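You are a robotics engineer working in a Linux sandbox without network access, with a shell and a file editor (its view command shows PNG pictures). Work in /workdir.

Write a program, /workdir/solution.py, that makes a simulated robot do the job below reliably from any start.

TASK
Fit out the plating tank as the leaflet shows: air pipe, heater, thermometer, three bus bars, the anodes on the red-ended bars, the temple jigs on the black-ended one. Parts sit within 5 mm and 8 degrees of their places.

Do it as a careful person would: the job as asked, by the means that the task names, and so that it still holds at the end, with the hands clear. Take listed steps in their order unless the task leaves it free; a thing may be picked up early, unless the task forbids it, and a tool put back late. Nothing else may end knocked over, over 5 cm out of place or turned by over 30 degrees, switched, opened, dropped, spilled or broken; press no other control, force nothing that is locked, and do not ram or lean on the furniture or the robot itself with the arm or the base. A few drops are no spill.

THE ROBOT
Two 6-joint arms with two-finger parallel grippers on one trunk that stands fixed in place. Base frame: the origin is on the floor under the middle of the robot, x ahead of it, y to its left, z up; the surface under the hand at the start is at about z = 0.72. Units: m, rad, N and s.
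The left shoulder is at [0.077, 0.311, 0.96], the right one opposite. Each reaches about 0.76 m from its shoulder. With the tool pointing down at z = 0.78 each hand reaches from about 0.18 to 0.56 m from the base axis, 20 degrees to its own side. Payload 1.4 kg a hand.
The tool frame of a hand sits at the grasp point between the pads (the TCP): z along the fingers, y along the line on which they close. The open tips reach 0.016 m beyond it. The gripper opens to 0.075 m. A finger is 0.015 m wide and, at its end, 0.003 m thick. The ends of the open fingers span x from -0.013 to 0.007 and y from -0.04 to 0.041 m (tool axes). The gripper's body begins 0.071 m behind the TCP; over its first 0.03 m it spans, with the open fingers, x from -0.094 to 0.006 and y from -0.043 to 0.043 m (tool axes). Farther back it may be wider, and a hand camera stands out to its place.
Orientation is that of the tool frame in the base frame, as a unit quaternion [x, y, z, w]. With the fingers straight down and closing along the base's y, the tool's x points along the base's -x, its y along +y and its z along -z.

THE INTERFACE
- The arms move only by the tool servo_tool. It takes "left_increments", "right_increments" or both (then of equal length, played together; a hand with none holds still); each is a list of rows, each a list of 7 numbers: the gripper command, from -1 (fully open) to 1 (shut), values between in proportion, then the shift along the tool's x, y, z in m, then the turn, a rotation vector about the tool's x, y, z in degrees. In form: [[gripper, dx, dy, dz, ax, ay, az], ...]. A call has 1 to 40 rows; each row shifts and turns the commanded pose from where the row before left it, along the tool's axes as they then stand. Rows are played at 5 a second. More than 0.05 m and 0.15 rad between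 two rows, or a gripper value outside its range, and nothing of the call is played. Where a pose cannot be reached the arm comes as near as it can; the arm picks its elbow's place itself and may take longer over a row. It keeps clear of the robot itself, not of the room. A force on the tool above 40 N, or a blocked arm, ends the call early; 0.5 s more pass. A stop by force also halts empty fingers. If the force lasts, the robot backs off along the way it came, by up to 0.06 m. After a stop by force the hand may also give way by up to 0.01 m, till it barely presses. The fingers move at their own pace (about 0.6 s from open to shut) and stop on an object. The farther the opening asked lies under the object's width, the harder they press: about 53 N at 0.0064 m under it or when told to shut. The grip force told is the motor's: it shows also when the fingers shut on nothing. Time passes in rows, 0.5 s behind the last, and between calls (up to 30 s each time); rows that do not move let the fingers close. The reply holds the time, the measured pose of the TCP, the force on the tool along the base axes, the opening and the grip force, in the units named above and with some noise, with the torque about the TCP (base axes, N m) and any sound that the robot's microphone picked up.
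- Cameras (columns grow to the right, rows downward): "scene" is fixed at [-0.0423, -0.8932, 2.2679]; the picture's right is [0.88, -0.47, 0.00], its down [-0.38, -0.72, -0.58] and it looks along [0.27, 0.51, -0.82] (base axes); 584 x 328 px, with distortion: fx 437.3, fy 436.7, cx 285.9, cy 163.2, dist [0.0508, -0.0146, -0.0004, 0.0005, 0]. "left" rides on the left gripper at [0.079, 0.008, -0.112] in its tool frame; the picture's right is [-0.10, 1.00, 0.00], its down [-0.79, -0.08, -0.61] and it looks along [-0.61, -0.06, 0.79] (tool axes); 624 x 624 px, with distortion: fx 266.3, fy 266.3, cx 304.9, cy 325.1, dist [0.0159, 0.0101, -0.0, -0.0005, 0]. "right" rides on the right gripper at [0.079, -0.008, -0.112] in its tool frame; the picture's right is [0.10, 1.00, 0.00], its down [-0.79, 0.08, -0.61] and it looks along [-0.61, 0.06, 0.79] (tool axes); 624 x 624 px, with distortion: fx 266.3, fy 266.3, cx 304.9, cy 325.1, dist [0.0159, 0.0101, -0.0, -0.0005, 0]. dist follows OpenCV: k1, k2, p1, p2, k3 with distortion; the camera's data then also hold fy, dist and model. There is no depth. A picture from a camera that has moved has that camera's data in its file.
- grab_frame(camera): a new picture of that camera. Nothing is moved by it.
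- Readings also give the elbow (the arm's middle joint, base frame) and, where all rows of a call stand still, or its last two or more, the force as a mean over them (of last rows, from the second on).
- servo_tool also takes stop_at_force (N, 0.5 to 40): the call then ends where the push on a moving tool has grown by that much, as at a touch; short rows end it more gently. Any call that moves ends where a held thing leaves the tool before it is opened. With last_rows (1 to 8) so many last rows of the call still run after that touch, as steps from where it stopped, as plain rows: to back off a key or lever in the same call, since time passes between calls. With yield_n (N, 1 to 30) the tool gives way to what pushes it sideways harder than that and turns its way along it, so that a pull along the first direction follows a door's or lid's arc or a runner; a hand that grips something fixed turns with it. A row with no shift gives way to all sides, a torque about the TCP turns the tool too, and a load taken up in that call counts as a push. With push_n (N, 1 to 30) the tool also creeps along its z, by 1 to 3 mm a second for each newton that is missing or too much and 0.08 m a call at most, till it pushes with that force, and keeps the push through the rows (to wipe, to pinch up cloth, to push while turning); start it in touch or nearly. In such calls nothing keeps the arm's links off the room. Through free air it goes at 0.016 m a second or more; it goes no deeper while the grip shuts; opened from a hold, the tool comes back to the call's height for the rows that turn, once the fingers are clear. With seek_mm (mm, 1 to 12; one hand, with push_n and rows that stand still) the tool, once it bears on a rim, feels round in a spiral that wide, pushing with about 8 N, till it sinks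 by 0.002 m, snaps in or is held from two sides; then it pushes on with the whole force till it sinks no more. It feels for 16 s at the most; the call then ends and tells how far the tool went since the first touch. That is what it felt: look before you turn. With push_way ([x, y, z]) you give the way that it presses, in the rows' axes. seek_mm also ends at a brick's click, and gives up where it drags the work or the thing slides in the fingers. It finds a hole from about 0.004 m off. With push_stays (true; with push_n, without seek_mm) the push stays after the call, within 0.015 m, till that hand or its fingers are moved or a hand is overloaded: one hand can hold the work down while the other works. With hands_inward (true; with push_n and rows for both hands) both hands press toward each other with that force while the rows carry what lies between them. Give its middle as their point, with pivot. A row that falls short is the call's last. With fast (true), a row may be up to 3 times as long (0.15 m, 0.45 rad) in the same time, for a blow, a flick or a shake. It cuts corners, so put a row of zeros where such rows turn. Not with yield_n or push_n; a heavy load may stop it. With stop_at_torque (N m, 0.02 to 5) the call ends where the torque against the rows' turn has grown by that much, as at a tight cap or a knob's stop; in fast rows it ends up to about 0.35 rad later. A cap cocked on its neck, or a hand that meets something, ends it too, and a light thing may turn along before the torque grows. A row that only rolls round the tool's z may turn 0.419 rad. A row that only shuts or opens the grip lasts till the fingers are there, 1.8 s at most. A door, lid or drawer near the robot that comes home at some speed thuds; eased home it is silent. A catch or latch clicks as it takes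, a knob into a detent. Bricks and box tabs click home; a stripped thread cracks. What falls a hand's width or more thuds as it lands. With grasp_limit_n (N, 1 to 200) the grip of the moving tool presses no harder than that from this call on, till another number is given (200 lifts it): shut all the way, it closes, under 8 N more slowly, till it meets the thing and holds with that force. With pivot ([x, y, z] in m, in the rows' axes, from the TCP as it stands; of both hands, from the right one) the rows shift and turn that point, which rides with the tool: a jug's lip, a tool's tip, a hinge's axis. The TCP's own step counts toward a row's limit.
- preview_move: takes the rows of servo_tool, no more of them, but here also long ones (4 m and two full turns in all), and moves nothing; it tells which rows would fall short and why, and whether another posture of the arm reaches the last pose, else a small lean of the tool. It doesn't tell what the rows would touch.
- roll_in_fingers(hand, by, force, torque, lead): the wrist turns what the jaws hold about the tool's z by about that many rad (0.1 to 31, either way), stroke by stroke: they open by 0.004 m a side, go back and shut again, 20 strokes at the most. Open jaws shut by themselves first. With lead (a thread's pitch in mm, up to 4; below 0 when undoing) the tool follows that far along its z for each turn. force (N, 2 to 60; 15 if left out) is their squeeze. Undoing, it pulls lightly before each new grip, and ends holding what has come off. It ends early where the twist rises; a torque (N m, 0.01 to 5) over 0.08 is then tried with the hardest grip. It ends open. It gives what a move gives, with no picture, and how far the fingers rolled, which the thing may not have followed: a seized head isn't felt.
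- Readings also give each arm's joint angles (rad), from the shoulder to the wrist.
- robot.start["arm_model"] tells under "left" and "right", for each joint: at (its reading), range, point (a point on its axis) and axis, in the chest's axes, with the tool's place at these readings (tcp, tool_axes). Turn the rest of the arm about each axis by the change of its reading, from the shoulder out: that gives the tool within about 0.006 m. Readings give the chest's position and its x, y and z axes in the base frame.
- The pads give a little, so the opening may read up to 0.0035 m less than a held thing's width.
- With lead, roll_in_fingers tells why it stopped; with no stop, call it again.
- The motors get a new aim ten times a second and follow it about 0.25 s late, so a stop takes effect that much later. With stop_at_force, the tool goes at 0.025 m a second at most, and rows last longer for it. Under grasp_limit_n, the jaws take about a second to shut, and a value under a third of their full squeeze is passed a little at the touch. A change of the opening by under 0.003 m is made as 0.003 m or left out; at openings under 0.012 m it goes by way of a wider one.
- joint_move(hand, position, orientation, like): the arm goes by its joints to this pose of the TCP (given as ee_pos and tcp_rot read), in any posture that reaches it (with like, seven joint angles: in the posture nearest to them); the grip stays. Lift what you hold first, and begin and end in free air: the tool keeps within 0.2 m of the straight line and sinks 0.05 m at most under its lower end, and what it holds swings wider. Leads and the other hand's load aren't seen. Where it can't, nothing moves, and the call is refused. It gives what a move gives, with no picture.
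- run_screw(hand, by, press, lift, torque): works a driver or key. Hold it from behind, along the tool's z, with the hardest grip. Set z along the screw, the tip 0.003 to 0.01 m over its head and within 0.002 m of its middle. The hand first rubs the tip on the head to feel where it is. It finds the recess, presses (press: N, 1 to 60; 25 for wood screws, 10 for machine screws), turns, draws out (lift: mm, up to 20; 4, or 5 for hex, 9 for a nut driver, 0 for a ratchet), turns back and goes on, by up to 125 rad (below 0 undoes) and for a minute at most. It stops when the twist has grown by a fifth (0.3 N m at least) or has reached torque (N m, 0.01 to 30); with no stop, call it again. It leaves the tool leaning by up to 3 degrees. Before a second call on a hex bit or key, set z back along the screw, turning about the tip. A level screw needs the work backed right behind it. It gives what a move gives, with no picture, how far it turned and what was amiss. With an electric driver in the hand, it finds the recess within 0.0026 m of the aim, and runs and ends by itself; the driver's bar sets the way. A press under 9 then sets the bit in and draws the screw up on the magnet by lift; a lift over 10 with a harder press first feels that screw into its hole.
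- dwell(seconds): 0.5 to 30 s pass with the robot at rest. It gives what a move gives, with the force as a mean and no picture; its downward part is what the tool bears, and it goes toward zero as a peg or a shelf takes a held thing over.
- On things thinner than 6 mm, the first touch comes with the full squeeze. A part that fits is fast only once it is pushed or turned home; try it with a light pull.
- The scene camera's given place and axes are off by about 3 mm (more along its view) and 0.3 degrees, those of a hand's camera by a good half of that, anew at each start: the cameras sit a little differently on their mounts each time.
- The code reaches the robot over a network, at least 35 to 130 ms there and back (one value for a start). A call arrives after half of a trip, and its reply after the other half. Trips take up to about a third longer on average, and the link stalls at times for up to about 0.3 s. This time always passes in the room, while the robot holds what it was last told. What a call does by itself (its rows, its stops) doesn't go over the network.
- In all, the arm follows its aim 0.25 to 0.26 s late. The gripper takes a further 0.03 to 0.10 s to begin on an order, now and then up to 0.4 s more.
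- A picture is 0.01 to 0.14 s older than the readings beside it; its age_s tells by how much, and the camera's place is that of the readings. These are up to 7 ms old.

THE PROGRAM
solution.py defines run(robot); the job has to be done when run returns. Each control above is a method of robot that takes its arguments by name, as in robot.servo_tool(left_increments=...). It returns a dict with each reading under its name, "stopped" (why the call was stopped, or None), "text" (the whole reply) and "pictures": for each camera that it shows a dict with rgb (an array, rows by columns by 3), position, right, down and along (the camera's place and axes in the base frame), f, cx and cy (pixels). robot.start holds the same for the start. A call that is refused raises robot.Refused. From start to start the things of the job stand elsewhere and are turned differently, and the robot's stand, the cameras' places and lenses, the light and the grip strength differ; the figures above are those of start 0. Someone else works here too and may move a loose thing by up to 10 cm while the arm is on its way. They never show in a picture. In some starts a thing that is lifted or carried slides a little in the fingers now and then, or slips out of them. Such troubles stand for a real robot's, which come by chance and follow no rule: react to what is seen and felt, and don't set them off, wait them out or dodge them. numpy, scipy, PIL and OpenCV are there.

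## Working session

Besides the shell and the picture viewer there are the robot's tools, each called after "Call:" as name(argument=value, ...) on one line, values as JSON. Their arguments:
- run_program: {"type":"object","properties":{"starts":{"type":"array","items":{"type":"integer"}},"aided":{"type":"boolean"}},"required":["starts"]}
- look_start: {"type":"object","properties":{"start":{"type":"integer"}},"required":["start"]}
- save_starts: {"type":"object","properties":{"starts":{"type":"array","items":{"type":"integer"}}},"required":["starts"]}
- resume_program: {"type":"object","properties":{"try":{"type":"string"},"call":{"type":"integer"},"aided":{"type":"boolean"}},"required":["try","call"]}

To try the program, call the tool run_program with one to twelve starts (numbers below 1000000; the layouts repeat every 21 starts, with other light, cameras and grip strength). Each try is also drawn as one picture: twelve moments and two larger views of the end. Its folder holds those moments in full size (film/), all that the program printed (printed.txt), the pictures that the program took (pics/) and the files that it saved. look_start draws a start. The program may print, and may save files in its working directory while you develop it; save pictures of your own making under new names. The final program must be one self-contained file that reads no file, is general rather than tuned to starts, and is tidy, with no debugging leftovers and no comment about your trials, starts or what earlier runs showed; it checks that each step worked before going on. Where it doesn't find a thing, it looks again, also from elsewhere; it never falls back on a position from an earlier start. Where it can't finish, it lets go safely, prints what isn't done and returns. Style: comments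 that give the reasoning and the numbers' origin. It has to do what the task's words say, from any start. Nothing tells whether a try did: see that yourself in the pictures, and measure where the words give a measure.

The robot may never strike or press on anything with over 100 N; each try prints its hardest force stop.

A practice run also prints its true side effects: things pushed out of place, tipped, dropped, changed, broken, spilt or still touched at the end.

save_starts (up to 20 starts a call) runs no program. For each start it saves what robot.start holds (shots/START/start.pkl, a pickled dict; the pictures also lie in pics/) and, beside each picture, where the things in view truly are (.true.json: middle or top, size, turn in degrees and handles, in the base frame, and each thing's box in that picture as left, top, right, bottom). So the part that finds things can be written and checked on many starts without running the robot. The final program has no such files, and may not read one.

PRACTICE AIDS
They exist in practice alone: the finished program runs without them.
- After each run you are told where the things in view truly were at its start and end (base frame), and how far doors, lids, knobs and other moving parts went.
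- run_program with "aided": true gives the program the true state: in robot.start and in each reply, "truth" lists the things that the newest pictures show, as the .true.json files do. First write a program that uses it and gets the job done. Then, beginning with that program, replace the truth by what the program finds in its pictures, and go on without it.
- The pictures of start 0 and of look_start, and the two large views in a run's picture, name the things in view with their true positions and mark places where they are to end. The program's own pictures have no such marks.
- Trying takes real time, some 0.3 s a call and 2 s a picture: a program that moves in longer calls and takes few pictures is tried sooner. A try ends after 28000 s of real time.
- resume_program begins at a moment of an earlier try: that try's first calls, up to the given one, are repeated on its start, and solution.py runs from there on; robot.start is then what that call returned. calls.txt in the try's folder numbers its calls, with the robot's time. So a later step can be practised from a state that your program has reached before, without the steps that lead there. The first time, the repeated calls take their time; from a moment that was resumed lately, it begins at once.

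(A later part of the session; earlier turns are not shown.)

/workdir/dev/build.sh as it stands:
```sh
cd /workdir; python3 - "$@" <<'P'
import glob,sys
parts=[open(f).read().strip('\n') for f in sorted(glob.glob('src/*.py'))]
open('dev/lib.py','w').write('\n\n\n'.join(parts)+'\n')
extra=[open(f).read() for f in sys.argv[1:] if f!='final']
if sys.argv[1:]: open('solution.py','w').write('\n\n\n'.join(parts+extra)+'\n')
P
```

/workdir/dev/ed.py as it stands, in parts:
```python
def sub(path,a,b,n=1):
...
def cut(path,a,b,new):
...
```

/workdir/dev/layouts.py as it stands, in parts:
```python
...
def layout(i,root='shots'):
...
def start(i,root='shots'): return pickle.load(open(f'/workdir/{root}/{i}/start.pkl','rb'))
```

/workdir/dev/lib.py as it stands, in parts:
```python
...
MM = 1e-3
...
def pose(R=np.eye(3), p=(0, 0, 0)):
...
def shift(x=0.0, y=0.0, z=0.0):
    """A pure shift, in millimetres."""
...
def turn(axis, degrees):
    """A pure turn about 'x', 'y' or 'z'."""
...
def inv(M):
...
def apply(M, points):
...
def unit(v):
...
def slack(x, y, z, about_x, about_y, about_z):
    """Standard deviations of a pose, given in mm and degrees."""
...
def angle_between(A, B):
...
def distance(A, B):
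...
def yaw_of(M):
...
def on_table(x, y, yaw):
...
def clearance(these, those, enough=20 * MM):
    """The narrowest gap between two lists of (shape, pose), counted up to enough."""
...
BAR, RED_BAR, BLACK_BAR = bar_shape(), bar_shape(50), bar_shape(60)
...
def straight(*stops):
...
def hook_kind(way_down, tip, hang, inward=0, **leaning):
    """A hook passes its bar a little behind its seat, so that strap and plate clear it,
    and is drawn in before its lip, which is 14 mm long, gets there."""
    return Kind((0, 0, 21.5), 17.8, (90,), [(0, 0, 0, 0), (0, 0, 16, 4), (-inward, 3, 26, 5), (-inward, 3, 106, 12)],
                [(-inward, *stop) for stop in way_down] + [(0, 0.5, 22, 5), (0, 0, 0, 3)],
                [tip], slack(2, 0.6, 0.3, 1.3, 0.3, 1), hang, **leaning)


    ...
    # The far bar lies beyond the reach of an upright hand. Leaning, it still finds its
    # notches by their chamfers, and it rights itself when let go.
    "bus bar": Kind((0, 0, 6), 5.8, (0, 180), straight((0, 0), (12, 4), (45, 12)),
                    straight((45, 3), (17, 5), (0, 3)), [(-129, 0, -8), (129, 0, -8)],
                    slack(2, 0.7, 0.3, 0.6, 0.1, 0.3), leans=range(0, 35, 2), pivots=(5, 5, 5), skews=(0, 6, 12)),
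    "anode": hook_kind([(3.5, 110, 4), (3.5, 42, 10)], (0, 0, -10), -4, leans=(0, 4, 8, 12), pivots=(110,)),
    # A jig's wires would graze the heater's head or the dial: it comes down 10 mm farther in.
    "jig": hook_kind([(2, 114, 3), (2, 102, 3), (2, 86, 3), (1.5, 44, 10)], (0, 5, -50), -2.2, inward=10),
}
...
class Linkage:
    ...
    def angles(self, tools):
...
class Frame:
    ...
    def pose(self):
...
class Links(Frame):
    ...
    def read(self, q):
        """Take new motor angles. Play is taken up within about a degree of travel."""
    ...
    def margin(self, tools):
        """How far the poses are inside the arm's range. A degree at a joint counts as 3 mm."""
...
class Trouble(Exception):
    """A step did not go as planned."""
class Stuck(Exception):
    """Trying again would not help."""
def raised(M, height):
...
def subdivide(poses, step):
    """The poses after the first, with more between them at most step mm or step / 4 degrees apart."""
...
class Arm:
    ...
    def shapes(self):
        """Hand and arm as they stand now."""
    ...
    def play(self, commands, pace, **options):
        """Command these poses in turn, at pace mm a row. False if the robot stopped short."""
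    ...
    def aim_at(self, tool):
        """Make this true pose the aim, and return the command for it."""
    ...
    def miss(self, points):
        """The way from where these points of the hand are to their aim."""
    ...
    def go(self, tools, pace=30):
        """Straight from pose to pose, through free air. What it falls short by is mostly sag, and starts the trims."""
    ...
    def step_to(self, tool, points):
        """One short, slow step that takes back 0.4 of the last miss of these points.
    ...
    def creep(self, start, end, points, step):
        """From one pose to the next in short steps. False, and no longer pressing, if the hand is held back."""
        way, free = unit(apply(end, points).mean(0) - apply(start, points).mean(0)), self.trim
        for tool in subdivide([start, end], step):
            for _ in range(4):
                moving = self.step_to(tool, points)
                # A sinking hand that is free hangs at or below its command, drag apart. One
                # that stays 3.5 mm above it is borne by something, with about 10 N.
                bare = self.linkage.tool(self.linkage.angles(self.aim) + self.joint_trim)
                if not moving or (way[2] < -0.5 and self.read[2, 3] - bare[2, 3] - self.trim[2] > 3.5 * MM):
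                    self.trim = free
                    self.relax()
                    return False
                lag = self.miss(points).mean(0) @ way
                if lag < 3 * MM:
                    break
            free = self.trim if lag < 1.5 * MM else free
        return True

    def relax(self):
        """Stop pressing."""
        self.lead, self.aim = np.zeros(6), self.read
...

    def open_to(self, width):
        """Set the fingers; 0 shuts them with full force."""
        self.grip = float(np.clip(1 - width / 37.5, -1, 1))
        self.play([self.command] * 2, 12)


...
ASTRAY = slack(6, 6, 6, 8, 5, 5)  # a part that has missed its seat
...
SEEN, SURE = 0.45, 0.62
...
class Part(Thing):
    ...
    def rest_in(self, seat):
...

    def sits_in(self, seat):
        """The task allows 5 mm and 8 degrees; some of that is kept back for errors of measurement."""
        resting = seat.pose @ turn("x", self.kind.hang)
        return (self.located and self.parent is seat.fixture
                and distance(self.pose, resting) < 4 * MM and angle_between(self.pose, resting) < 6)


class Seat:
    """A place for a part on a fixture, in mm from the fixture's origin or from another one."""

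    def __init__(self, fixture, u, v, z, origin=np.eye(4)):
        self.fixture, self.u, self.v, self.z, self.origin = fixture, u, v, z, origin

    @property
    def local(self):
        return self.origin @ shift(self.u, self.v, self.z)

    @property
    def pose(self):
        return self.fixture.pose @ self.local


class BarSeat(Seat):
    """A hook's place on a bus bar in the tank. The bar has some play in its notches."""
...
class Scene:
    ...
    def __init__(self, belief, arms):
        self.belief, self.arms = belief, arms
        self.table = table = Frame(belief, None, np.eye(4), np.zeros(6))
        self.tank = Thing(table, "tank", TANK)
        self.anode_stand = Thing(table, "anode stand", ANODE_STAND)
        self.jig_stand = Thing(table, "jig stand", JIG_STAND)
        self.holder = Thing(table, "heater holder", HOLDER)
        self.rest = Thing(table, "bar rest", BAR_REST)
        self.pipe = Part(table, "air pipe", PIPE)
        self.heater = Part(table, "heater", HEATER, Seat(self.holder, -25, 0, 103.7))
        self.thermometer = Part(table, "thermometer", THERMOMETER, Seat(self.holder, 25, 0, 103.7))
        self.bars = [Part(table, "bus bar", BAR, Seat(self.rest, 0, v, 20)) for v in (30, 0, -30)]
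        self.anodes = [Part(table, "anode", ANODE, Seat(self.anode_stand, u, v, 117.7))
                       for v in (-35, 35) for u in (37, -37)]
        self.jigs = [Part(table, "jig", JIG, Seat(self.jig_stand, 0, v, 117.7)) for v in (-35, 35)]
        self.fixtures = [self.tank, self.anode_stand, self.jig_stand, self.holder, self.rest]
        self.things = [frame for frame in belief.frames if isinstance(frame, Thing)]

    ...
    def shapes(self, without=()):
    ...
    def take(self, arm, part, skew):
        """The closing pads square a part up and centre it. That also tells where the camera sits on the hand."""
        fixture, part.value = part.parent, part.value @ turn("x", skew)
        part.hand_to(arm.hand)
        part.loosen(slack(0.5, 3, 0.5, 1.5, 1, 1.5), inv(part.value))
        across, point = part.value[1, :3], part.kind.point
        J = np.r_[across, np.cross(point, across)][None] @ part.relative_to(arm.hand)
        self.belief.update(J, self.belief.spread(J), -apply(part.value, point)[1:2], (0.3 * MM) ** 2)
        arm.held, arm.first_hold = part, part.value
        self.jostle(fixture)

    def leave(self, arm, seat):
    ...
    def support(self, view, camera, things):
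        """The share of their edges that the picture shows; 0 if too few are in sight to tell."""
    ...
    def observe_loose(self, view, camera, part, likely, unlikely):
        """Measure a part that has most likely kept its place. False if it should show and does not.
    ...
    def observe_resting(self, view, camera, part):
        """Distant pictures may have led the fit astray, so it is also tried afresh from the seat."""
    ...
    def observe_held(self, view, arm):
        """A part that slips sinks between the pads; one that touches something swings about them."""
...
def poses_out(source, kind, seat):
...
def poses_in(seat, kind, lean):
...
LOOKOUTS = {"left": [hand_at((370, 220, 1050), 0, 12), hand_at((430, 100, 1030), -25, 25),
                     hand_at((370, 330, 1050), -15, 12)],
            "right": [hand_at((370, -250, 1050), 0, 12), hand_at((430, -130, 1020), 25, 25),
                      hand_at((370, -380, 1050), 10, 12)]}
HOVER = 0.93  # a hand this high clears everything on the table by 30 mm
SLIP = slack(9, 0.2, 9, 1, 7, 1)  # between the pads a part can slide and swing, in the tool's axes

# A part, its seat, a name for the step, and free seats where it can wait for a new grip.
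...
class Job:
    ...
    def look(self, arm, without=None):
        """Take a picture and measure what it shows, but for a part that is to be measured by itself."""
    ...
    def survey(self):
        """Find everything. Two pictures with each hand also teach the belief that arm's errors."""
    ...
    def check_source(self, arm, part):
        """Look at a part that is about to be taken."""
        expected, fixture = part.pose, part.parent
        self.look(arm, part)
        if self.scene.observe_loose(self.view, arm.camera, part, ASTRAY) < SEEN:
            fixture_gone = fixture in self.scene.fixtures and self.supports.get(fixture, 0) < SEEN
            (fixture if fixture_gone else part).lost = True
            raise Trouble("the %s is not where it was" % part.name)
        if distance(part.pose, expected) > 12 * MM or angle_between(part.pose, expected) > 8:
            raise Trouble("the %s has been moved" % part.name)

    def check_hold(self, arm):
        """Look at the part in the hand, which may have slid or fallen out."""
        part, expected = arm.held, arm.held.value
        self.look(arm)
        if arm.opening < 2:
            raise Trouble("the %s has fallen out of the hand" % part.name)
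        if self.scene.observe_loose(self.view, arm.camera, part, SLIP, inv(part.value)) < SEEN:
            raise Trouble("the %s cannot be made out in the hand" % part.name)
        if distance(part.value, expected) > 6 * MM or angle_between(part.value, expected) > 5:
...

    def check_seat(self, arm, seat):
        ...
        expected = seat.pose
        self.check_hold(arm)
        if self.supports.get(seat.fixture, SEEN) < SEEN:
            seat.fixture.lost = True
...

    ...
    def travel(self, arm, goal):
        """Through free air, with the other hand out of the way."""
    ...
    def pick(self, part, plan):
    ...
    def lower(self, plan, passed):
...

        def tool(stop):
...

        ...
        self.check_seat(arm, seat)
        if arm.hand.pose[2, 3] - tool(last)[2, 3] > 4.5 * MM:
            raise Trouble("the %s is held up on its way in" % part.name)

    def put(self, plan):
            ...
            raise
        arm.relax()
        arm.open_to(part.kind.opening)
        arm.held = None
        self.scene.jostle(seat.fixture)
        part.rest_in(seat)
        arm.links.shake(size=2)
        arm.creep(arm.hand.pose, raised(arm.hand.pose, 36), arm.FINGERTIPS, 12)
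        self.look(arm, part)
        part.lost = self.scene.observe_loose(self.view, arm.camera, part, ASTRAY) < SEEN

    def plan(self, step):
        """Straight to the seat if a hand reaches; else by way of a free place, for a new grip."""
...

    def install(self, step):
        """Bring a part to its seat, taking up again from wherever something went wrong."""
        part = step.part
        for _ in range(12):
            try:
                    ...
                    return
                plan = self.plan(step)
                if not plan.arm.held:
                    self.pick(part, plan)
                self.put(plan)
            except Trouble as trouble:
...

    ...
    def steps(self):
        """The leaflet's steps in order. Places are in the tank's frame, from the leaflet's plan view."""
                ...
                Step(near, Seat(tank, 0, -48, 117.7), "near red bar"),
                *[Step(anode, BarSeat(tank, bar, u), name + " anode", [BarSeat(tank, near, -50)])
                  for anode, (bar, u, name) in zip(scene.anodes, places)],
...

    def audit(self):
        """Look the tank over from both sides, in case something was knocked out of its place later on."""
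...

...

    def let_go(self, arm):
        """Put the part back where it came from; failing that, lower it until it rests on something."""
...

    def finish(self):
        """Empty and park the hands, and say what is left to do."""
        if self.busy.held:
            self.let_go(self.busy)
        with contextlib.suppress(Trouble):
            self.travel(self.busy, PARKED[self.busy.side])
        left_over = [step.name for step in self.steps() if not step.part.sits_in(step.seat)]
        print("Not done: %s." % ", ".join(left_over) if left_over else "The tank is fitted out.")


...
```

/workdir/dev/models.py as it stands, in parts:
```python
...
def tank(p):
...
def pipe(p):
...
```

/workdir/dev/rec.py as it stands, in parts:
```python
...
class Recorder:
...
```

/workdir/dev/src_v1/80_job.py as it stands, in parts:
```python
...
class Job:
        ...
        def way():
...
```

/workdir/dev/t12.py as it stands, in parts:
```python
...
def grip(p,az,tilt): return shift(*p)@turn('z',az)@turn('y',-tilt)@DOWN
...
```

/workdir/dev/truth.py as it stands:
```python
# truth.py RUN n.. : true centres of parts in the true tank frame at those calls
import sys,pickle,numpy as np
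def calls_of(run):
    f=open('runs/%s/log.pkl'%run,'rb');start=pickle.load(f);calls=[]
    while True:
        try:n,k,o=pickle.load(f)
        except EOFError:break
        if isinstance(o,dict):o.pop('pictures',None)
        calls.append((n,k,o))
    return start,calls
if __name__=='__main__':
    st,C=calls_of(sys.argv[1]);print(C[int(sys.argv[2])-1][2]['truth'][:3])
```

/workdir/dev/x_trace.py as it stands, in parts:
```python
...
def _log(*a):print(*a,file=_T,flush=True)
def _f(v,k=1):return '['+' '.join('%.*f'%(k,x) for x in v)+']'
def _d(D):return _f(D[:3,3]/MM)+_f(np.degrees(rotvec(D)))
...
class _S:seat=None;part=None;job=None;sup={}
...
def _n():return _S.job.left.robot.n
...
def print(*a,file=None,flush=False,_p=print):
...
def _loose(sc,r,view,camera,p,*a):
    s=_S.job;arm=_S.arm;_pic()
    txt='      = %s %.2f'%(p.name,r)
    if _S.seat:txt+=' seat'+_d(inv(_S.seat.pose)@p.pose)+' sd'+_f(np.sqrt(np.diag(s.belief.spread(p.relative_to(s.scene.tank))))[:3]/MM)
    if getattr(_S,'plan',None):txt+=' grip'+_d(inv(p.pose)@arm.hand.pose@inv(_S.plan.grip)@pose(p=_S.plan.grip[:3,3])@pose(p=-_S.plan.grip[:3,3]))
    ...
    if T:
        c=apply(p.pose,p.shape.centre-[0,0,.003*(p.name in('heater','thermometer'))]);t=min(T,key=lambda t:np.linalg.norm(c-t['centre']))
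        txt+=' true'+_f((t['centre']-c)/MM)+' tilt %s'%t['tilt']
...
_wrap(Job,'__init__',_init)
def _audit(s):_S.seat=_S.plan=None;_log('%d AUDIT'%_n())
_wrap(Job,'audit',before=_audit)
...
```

```bash
cd /workdir && cat > /tmp/e1.py <<'E'
import sys;sys.path.insert(0,'dev')
from ed import *
# ---- arm
cut('src/55_arm.py','        way, free = unit(apply(end','    def open_to','''        way, free = unit(apply(end, points).mean(0) - apply(start, points).mean(0)), self.trim
        for tool in subdivide([start, end], step):
            for again in range(4):
                moving = self.step_to(tool, points)
                lag = self.miss(points).mean(0) @ way
                # A sinking hand that is free hangs at or below its command, drag apart. One that
                # lags even at the second asking, 3.5 mm above it, is borne with about 10 N.
                bare = self.linkage.tool(self.linkage.angles(self.aim) + self.joint_trim)
                above = self.read[2, 3] - bare[2, 3] - self.trim[2]
                if not moving or (way[2] < -0.5 and again and lag > 2.5 * MM and above > 3.5 * MM):
                    self.trim, self.aim = free, self.read
                    self.play([self.aim_at(self.hand.pose)], 12)
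                    return False
                if lag < 3 * MM:
                    break
            free = self.trim if lag < 1.5 * MM else free
        return True

''')
# ---- kinds
sub('src/25_kinds.py','''    """A hook passes its bar a little behind its seat, so that strap and plate clear it,
    and is drawn in before its lip, which is 14 mm long, gets there."""''','''    """A hook passes its bar a little behind its seat, so that strap and plate clear it. Before
    its lip, which is 14 mm long, gets there, it is drawn in until the strap touches the bar."""''')
sub('src/25_kinds.py','[(0, 0.5, 22, 5), (0, 0, 0, 3)]','[(0, -1.5, 22, 5), (0, 0, 0, 3)]')
sub('src/25_kinds.py','''straight((45, 3), (17, 5), (0, 3)), [(-129, 0, -8), (129, 0, -8)],
                    slack(2, 0.7, 0.3, 0.6, 0.1, 0.3), leans=range(0, 35, 2), pivots=(5, 5, 5), skews=(0, 6, 12)),''',
'''straight((45, 3), (24, 5), (18, 3), (13, 3), (0, 3)), [(-129, 0, -8), (129, 0, -8)],
                    slack(2, 0.7, 0.3, 0.6, 0.1, 0.3), leans=range(0, 35, 2), pivots=(-3, -2, 0, 3, 5),
                    skews=(0, 6, 12)),''')
sub('src/25_kinds.py','''    # notches by their chamfers, and it rights itself when let go.
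''','''    # notches by their chamfers, and it rights itself when let go. Its upper edge is kept
    # clear of the dial and the heater's head first, its lower edge over the notches later.
''')
sub('src/25_kinds.py','comes down 10 mm farther in','comes down 11 mm farther in')
sub('src/25_kinds.py','inward=10','inward=11')
# ---- scene
cut('src/60_scene.py','    def sits_in','\n\nclass Seat','''    def sits_in(self, seat):
        """The task allows 5 mm and 8 degrees; some of that is kept back for errors of measurement.

        Each end is judged by itself: a bar that is perched on one wall is 6 mm high there."""
        resting, ends = seat.pose @ turn("x", self.kind.hang), self.kind.tips * [1, 1, 0]
        along, across, up = np.abs(apply(inv(resting) @ self.pose, ends) - ends).max(0) / MM
        return (self.located and self.parent is seat.fixture and along < 4.5 and np.hypot(across, up) < 3.5
                and angle_between(self.pose, resting) < 7)
''')
# ---- job
sub('src/80_job.py','''SLIP = slack(9, 0.2, 9, 1, 7, 1)  # between the pads a part can slide and swing, in the tool's axes
''','')
sub('src/80_job.py','if self.scene.observe_loose(self.view, arm.camera, part, ASTRAY) < SEEN:\n            fixture_gone','if not self.scene.observe_resting(self.view, arm.camera, part):\n            fixture_gone')
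sub('src/80_job.py','if self.scene.observe_loose(self.view, arm.camera, part, SLIP, inv(part.value)) < SEEN:','if not self.scene.observe_held(self.view, arm):')
cut('src/80_job.py','        fixture, part.value = part.parent','        self.check_hold(arm)\n        way','        self.scene.take(arm, part, plan.skew)\n')
sub('src/80_job.py','''        if arm.hand.pose[2, 3] - tool(last)[2, 3] > 4.5 * MM:
''','''        seated = apply(poses_in(seat, kind, plan.lean)[last], kind.tips)
        if (apply(part.pose, kind.tips) - seated)[:, 2].max() > 3.5 * MM:
''')
cut('src/80_job.py','        arm.relax()\n','    def plan(','''        arm.open_to(part.kind.opening)
        self.scene.leave(arm, seat)
        arm.creep(arm.hand.pose, raised(arm.hand.pose, 36), arm.FINGERTIPS, 12)
        self.look(arm, part)
        part.lost = not self.scene.observe_resting(self.view, arm.camera, part)

''')
cut('src/80_job.py','    def plan(','    def install','''    def free_seats(self, step):
        """The seats where this part could wait for a new grip."""
        part = step.part
        return [seat for seat in (*step.spare_seats, part.home or part.seat) if not part.sits_in(seat)
                and clearance([(part.shape, raised(seat.pose, 2))], self.scene.shapes([part])) > -2 * MM]

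    def plan(self, step):
        """Straight to the seat, unless it is clearly easier by way of a free place, with a new grip there."""
        part, transfer = step.part, self.planner.transfer
        direct = transfer(part, step.seat, part.pose)
        options = [(direct.cost, direct)] if direct else []
        for seat in self.free_seats(step):
            legs = transfer(part, seat, part.pose), transfer(part, step.seat, seat.pose)
            if all(legs):
                options.append((max(leg.cost for leg in legs) + 2, legs[0]))
        if not options:
            part.lost = True  # it may have been measured wrongly
            raise Trouble("no hand reaches with the %s" % part.name)
        return min(options, key=lambda option: option[0])[1]

    def replan(self, step, goal):
        """For a part that is in the hand already: on to its goal if that is still in reach."""
        part, goals = step.part, [goal, *self.free_seats(step)]
        # A part that has slid toward the fingertips goes back for a new grip, if that is the shorter way.
        if distance(inv(part.value), inv(self.busy.first_hold)) > 6 * MM:
            if distance(part.pose, part.seat.pose) < distance(part.pose, goal.pose):
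                goals.insert(0, part.seat)
        for seat in goals:
            plan = self.planner.transfer(part, seat)
            if plan:
                return plan
        raise Stuck("the %s cannot be set down as it is held" % part.name)

''')
sub('src/80_job.py','''        part = step.part
        for _ in range(12):''','''        part, plan = step.part, None
        for _ in range(12):''')
sub('src/80_job.py','''                plan = self.plan(step)
                if not plan.arm.held:
                    self.pick(part, plan)
''','''                if self.busy.held:
                    plan = self.replan(step, plan.seat)
                else:
                    plan = self.plan(step)
                    self.pick(part, plan)
''')
cut('src/80_job.py','    def audit(','    def let_go','''    def audit(self, steps):
        """Look these steps over from both sides, and mend them: a later one may have knocked a part out of place."""
        seen = set()
        for arm in self.arms:
            self.travel(arm, LOOKOUTS[arm.side][1])
            self.look(arm)
            seen |= {step for step in steps if self.scene.observe_resting(self.view, arm.camera, step.part)}
        for step in steps:
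            step.part.lost = step not in seen
            self.install(step)

    def fit_out(self):
        self.survey()
        pipe, *steps = self.steps()
        rods, bars, hooks = steps[:2], steps[2:5], steps[5:]
        for step in [pipe] + rods + bars:
            self.install(step)
        self.audit(bars)  # while nothing hangs on them yet
        for step in hooks:
            self.install(step)
        self.audit(rods + hooks)

''')
sub('src/80_job.py','[BarSeat(tank, near, -50)])','(BarSeat(tank, near, -50),))')
sub('dev/x_trace.py',"txt='      = %s %.2f'%(p.name,r)","txt='      = %s %.2f%s'%(p.name,sc.support(view,camera,[p]),'' if r else ' UNSEEN')")
sub('dev/x_trace.py',"def _audit(s):","def _audit(s,*a):")
sub('dev/x_trace.py',"    if _S.seat:txt+=' seat'+_d(inv(_S.seat.pose)@p.pose)","    if not _S.seat and not getattr(_S,'plan',None):txt+=' seat'+_d(inv(p.seat.pose)@p.pose)\n    if _S.seat:txt+=' seat'+_d(inv(_S.seat.pose)@p.pose)")
E
python3 /tmp/e1.py && bash dev/build.sh && cat > dev/t22.py <<'E'
# plans on all layouts, ideal world
import sys,time;sys.path.insert(0,'dev')
from lib import *;from layouts import *
class R:pass
def desc(p,part):
    z=p.grip[:3,2];k=part.kind
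    m=p.arm.links.margin(np.array(poses_in(p.seat,k,p.lean)+poses_out(part.pose@turn('x',p.skew),k,part.seat))@p.grip)
    return '%s%d/%d%s m%d c%.1f'%(p.arm.side[0],np.degrees(np.arctan2(z[1],z[0]))%360+.5,np.degrees(np.arccos(-z[2]))+.5,'/L%d'%(p.lean+100*p.skew) if p.lean+p.skew else '',1e3*m.min(),p.cost)
def world(i):
    r=R();r.start=start(i);J=Job(r);S=J.scene;W=layout(i)
    for t,k in {S.tank:'tank',S.rest:'rest',S.anode_stand:'astand',S.jig_stand:'jstand',S.holder:'holder',S.pipe:'pipe'}.items():
        if k in W:t.value=W[k];t.lost=False
    S.pipe.seat=Seat(S.table,0,0,0,S.pipe.value)
    for b,s in zip(S.bars,(RED_BAR,RED_BAR,BLACK_BAR)):b.shape=s
    return J
def dry(J,which=None):
    out=[]
    for n,st in enumerate(J.steps()):
        o=[]
        if not st.part.located:o.append('?');st.part.rest_in(st.seat)
        if which and n not in which:st.part.rest_in(st.seat);continue
        while not st.part.sits_in(st.seat) and len(o)<4:
            try:p=J.plan(st)
            except Trouble:o.append('NONE');st.part.rest_in(st.seat);break
            o.append(desc(p,st.part))
            if p.seat is not st.seat:
                d=J.planner.transfer(st.part,st.seat,st.part.pose)
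                if d:o[-1]='(direct %s) '%desc(d,st.part)+o[-1]
            st.part.rest_in(p.seat)
        out.append(' + '.join(o))
    return ' | '.join(out)
if __name__=='__main__':
  which=eval(sys.argv[1])
  for i in map(int,sys.argv[2:]):
    t0=time.time();print(i,dry(world(i),which),'%.1fs'%(time.time()-t0),flush=True)
E
export OMP_NUM_THREADS=1; (python3 dev/t22.py "range(6,12)" $(seq 0 20) > /tmp/a.txt &  python3 dev/t22.py "range(0,6)" $(seq 0 20) > /tmp/b.txt; wait); cat /tmp/a.txt /tmp/b.txt
```

```text
0 l90/37 m37 c1.9 + r90/43 m29 c2.9 | l90/49/L4 m36 c4.1 | l90/55 m36 c4.3 | l90/37 m37 c1.9 | r90/37 m45 c1.9 | r90/49 m37 c3.4 0.2s
1 l90/52 m34 c4.1 + r90/43 m28 c2.5 | (direct l90/55/L8 m21 c7.9) l90/52 m34 c4.1 + r90/49 m30 c3.1 | l90/52 m34 c4.1 + r90/37 m38 c1.6 | l90/52 m34 c4.1 | ? | ? 0.2s
2 l90/52 m29 c4.2 + r90/46 m38 c2.7 | l90/52 m29 c4.2 + r90/52 m32 c3.4 | l90/52 m29 c4.2 + r90/37 m28 c1.9 | l90/52 m29 c4.2 | r90/37 m41 c1.5 | r90/43 m35 c2.4 0.2s
3 l90/40 m38 c2.2 + r90/43 m30 c2.8 | l90/52/L4 m35 c4.4 | l90/55 m31 c4.3 | l90/46 m33 c2.9 | r90/31 m28 c1.4 | r90/46 m28 c3.4 0.1s
4 l90/43 m35 c2.5 + r90/49 m33 c3.4 | l90/55/L4 m29 c5.4 | l90/52/L4 m31 c4.7 | l90/43 m35 c2.5 | r90/37 m33 c1.8 | r90/52 m32 c3.9 0.1s
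5 l90/46 m34 c3.0 + r90/40 m33 c2.2 | (direct l90/55/L4 m20 c6.9) l90/46 m34 c3.0 + r90/52 m32 c3.7 | (direct l90/55/L8 m21 c7.3) l90/46 m34 c3.0 + r90/40 m35 c2.2 | l90/46 m34 c3.0 | r90/31 m33 c1.0 | r90/43 m32 c2.7 0.2s
6 l90/46 m35 c3.1 + r90/46 m32 c2.9 | l90/55/L4 m23 c6.3 | (direct l90/55/L8 m17 c8.3) l90/46 m35 c3.1 + r90/43 m30 c2.6 | l90/46 m35 c3.1 | r90/37 m33 c2.1 | r90/49 m38 c3.4 0.2s
7 l90/52 m30 c3.9 + r90/49 m28 c3.4 | l90/52 m30 c3.9 + r90/55/L4 m34 c5.2 | l90/52 m30 c3.9 + r90/46 m31 c2.9 | l90/52 m30 c3.9 | r90/40 m30 c2.0 | r90/52 m37 c3.5 0.2s
8 l90/43 m32 c2.7 + r90/43 m32 c2.7 | l90/55/L4 m27 c5.7 | (direct l90/55/L4 m33 c5.1) l90/43 m27 c2.9 + r90/43 m32 c2.7 | l90/43 m32 c2.6 | r90/31 m27 c1.5 | r90/46 m30 c3.2 0.2s
9 l90/49 m32 c3.7 + r90/49 m35 c3.0 | (direct l90/55/L4 m20 c7.1) l90/49 m32 c3.7 + r90/49/L4 m32 c3.8 | l90/49 m32 c3.7 + r90/40 m30 c2.1 | l90/49 m32 c3.7 | r90/40 m38 c1.7 | r90/46 m31 c2.8 0.2s
10 l90/49 m33 c3.3 + r90/43 m32 c2.6 | (direct l90/55/L4 m7 c10.5) l90/49 m33 c3.3 + r90/49/L4 m31 c4.2 | (direct l90/55/L8 m11 c9.9) l90/49 m33 c3.3 + r90/43 m36 c2.6 | l90/49 m33 c3.3 | r90/37 m44 c1.8 | r90/46 m32 c3.0 0.2s
11 l90/49 m35 c3.5 + r90/46 m36 c2.8 | (direct l90/55/L4 m16 c8.0) l90/49 m35 c3.5 + r90/49/L4 m34 c3.9 | l90/49 m35 c3.5 + r90/40 m30 c2.2 | l90/49 m35 c3.5 | r90/37 m38 c1.6 | r90/46 m37 c2.8 0.2s
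12 l90/46 m36 c3.1 + r90/43 m35 c2.5 | (direct l90/55/L4 m27 c5.9) l90/46 m36 c3.1 + r90/52 m29 c3.8 | (direct l90/55/L8 m16 c8.5) l90/46 m36 c3.1 + r90/40 m35 c2.1 | l90/46 m36 c3.1 | r90/37 m48 c1.6 | r90/43 m30 c2.7 0.2s
13 l90/40 m32 c2.3 + r90/40 m34 c2.2 | l90/52/L4 m31 c4.5 | (direct l90/55/L4 m35 c5.2) l90/43 m29 c2.9 + r90/40 m34 c2.2 | l90/40 m32 c2.3 | ? | ? 0.2s
14 l90/49 m36 c3.5 + r90/40 m38 c2.1 | (direct l90/55/L4 m17 c7.5) l90/49 m36 c3.5 + r90/49 m36 c3.2 | l90/49 m36 c3.5 + r90/37 m42 c1.8 | l90/49 m36 c3.5 | r90/28 m28 c0.9 | r90/40 m37 c2.2 0.2s
15 l90/43 m32 c2.7 + r90/43 m32 c2.7 | l90/55/L4 m26 c5.8 | l90/55/L4 m37 c5.0 | l90/43 m32 c2.5 | r90/31 m30 c1.2 | r90/46 m30 c3.2 0.2s
16 l90/46 m28 c3.5 + r90/40 m38 c2.1 | (direct l90/55/L4 m21 c6.8) l90/46 m28 c3.5 + r90/49 m38 c3.2 | l90/46 m28 c3.5 + r90/37 m44 c1.7 | l90/46 m28 c3.5 | r90/31 m39 c0.9 | r90/37 m28 c2.1 0.2s
17 l90/46 m34 c3.1 + r90/43 m28 c2.8 | (direct l90/55/L4 m25 c6.1) l90/46 m34 c3.1 + r90/49/L4 m35 c4.0 | (direct l90/55/L8 m13 c9.3) l90/46 m34 c3.1 + r90/40 m30 c2.3 | l90/46 m34 c3.1 | r90/37 m41 c1.7 | r90/46 m37 c2.9 0.2s
18 l90/52 m35 c3.9 + r90/46 m35 c2.8 | (direct l90/55/L8 m6 c12.1) l90/52 m35 c3.9 + r90/49/L4 m34 c3.9 | l90/52 m35 c3.9 + r90/40 m30 c2.2 | l90/52 m35 c3.9 | r90/37 m37 c1.5 | r90/46 m37 c2.8 0.2s
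19 l90/52 m30 c3.8 + r90/49 m34 c3.2 | l90/52 m30 c3.8 + r90/52/L4 m25 c4.9 | l90/52 m30 c3.8 + r90/46 m32 c2.9 | l90/52 m30 c3.8 | r90/40 m35 c2.2 | r90/49 m28 c3.5 0.2s
20 l90/52 m35 c3.9 + r90/49 m31 c3.1 | (direct l90/55/L4 m8 c10.3) l90/52 m35 c3.9 + r90/52/L4 m36 c4.2 | l90/52 m35 c3.9 + r90/43 m33 c2.4 | l90/52 m35 c3.9 | r90/40 m35 c1.9 | r90/46 m28 c3.0 0.2s
0 r110/46 m28 c2.9 | l70/40 m41 c1.6 | r120/52 m35 c3.1 | r180/28/L20 m33 c5.1 | r180/28/L8 m29 c2.8 | r180/25 m35 c0.7 0.2s
1 r100/40 m36 c2.3 | l50/40 m39 c2.0 | r110/40 m41 c2.0 | r180/28/L24 m33 c5.9 | r180/28/L12 m29 c3.8 | r180/25/L2 m31 c1.3 0.3s
2 r120/43 m42 c2.7 | r110/49 m32 c2.7 | r100/43 m32 c2.3 | r180/28/L24 m32 c5.9 | r180/28/L12 m28 c3.8 | r180/25/L2 m29 c1.4 0.3s
3 r110/46 m29 c2.9 | l70/43 m37 c2.0 | r120/49 m34 c2.8 | r180/25/L618 m27 c9.4 | r180/28/L6 m29 c2.5 | r180/25 m42 c0.7 1.1s
4 r110/52 m36 c3.4 | l70/46 m29 c2.4 | r120/46 m34 c2.5 | r180/28/L22 m28 c5.8 | r180/28/L12 m32 c3.5 | r180/25/L2 m30 c1.2 0.2s
5 r120/43 m39 c2.7 | l70/46 m31 c3.2 | r140/40 m30 c2.5 | r180/28/L16 m27 c4.7 | r180/28/L6 m31 c2.3 | r180/25 m45 c0.7 0.2s
6 r110/46 m31 c3.0 | l80/46 m35 c2.6 | r130/43 m31 c2.6 | r180/28/L24 m29 c6.1 | r180/28/L14 m33 c3.9 | r180/25/L4 m32 c1.5 0.2s
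7 r110/49 m32 c3.1 | l80/52 m30 c3.4 | r120/46 m26 c3.7 | r180/28/L30 m34 c7.0 | r180/28/L18 m31 c4.6 | r180/25/L8 m31 c2.4 0.2s
8 r110/46 m32 c2.8 | l70/46 m32 c2.2 | r130/40 m37 c2.0 | r180/19/L22 m29 c5.8 | r180/28/L6 m27 c2.7 | r180/25 m40 c0.7 0.3s
9 r90/46 m30 c2.9 | l70/40 m31 c2.0 | r110/46 m31 c2.7 | r180/28/L28 m30 c6.8 | r180/28/L18 m35 c4.7 | r180/25/L6 m28 c2.3 0.2s
10 r110/46 m36 c2.9 | l70/49 m30 c2.7 | r130/37 m38 c2.1 | r180/28/L20 m28 c5.4 | r180/28/L10 m32 c3.1 | r180/25 m31 c0.8 0.2s
11 r120/43 m33 c1.9 | l70/46 m39 c2.4 | r130/40 m34 c2.2 | r180/25/L624 m28 c8.5 | r180/28/L12 m28 c3.9 | r180/25/L2 m28 c1.5 0.6s
12 r120/43 m38 c2.7 | l70/43 m34 c2.2 | r130/43 m31 c2.6 | r180/25/L622 m33 c8.4 | r180/28/L10 m33 c3.1 | r180/25 m33 c0.8 0.6s
13 r120/43 m38 c2.8 | l70/40 m28 c1.9 | r130/37 m36 c2.1 | r180/28/L16 m29 c5.7 | r180/28/L6 m33 c2.3 | r180/25 m47 c0.7 0.4s
14 r100/40 m33 c2.5 | l60/43 m30 c2.3 | r110/46 m30 c2.6 | r180/25/L18 m34 c6.1 | r180/28/L6 m34 c2.3 | r180/25 m50 c0.8 0.4s
15 r110/46 m32 c3.0 | l80/49 m38 c2.7 | r130/43 m38 c2.3 | r180/28/L16 m28 c4.5 | r180/28/L6 m33 c2.3 | r180/25 m45 c0.7 0.2s
16 r120/43 m58 c2.8 | l60/43 m38 c2.3 | r110/40 m35 c1.8 | r180/28/L16 m28 c4.6 | r180/28/L6 m32 c2.4 | r180/25 m49 c0.8 0.3s
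17 r120/43 m33 c2.9 | l70/43 m33 c2.2 | r130/43 m34 c2.6 | r180/28/L22 m29 c5.8 | r180/28/L12 m33 c3.6 | r180/25/L2 m33 c1.2 0.2s
18 r120/43 m33 c2.6 | l60/46 m29 c2.9 | r110/46 m31 c2.5 | r180/31/L24 m34 c7.1 | r180/28/L14 m35 c3.9 | r180/25/L4 m35 c1.5 0.3s
19 l50/46 m36 c2.5 | l80/52 m27 c3.9 | r140/46 m36 c3.1 | r180/28/L28 m33 c6.7 | r180/28/L16 m30 c4.3 | r180/25/L6 m29 c2.1 0.2s
20 r110/46 m35 c2.7 | l70/46 m37 c2.5 | r110/40 m27 c2.5 | r180/28/L28 m28 c6.9 | r180/28/L18 m33 c4.7 | r180/25/L8 m33 c2.3 0.2s
```

```bash
cd /workdir && ls runs/018_start0/film runs/018_start0/pics | head -50; cat runs/018_start0/printed.txt | head -30; tail -3 runs/018_start0/calls.txt; python3 dev/truth.py 018_start0 1141; du -sh runs; df -h . | tail -1
```

```text
runs/018_start0/film:
00_0s.png
01_42s.png
02_94s.png
03_131s.png
04_189s.png
05_289s.png
06_402s.png
07_624s.png
08_735s.png
09_858s.png
10_1056s.png
11_1210s.png

runs/018_start0/pics:
000_left.json
000_left.png
000_right.json
000_right.png
000_scene.json
000_scene.png
008_left.json
008_left.png
013_right.json
013_right.png
019_left.json
019_left.png
025_right.json
025_right.png
029_right.json
029_right.png
033_right.json
033_right.png
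044_right.json
044_right.png
054_right.json
054_right.png
062_right.json
062_right.png
067_right.json
067_right.png
074_right.json
074_right.png
084_right.json
084_right.png
093_right.json
093_right.png
1001_right.json
1001_right.png
1012_right.json
The tank is fitted out.
1141 1201.6 s dwell
1142 1201.6 s grab_frame
1143 1209.6 s servo_tool
[{'name': 'plating tank', 'centre': [0.54, -0.045, 0.779], 'size': [0.266, 0.166, 0.118], 'yaw': -92.0, 'tilt': 0, 'foot_top_z': [0.72, 0.838]}, {'name': 'air pipe', 'centre': [0.54, -0.029, 0.805], 'size': [0.201, 0.061, 0.155], 'yaw': -93.0, 'tilt': 0, 'foot_top_z': [0.727, 0.882]}, {'name': 'rod heater', 'centre': [0.571, 0.064, 0.813], 'size': [0.024, 0.024, 0.122], 'yaw': -91.0, 'tilt': 0, 'foot_top_z': [0.752, 0.874]}]
3.0G	runs
/dev/vda        252G  4.5G   77G   6% /
```

```bash
cd /workdir && cat > dev/x_run.py <<'E'
_run=run
def _score(robot):
    T=robot.grab_frame(camera='scene').get('truth')
    if not T:return
    j=_S.job;tank=[t for t in T if t['name']=='plating tank'][0]
    M=on_table(*tank['centre'][:2],yaw_of(j.scene.tank.pose));out=[];worst=0
    for st in j.steps():
        p=st.part;L=st.seat.local
        if isinstance(st.seat,BarSeat):L=shift(st.seat.u,round(L[1,3]/.048)*48,125.7)
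        c=apply(L@turn('x',p.kind.hang),p.shape.centre-[0,0,.003*(p.name in('heater','thermometer'))])
        C=[t for t in T if p.name in t['name'] and 'holder' not in t['name'] and 'stand' not in t['name']]
        if not C:out.append(st.name+' ?');continue
        t=min(C,key=lambda t:np.linalg.norm(apply(inv(M),t['centre'])-c));e=(apply(inv(M),t['centre'])-c)/MM
        dy=(t['yaw']-tank['yaw']+90)%180-90;worst=max(worst,np.linalg.norm(e))
        out.append('%s%s y%d t%d'%(st.name,_f(e),dy,t['tilt']))
    _log('SCORE',' | '.join(out))
    S0={t['name']:t for t in robot.start.get('truth',[])}
    mv=['%s %.0f/%d'%(t['name'][:5],1e3*np.linalg.norm(np.subtract(t['centre'],S0[t['name']]['centre'])),t['yaw']-S0[t['name']]['yaw']) for t in T if t['name'] in S0 and t['name'] in('plating tank','anode stand','jig stand','heater holder','bar rest')]
    print('worst %.1f mm; moved '%worst+', '.join(mv)+'; calls %d'%_n())
def run(robot):
    try:
        R=Recorder(robot);_run(R);_log('END');_score(R)
    except (Exception,SystemExit):print('CRASH '+_tb.format_exc()[-500:])
E
bash dev/build.sh dev/rec.py dev/x_trace.py dev/x_run.py && python3 -c "import solution"
```

```text
(no output)
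```

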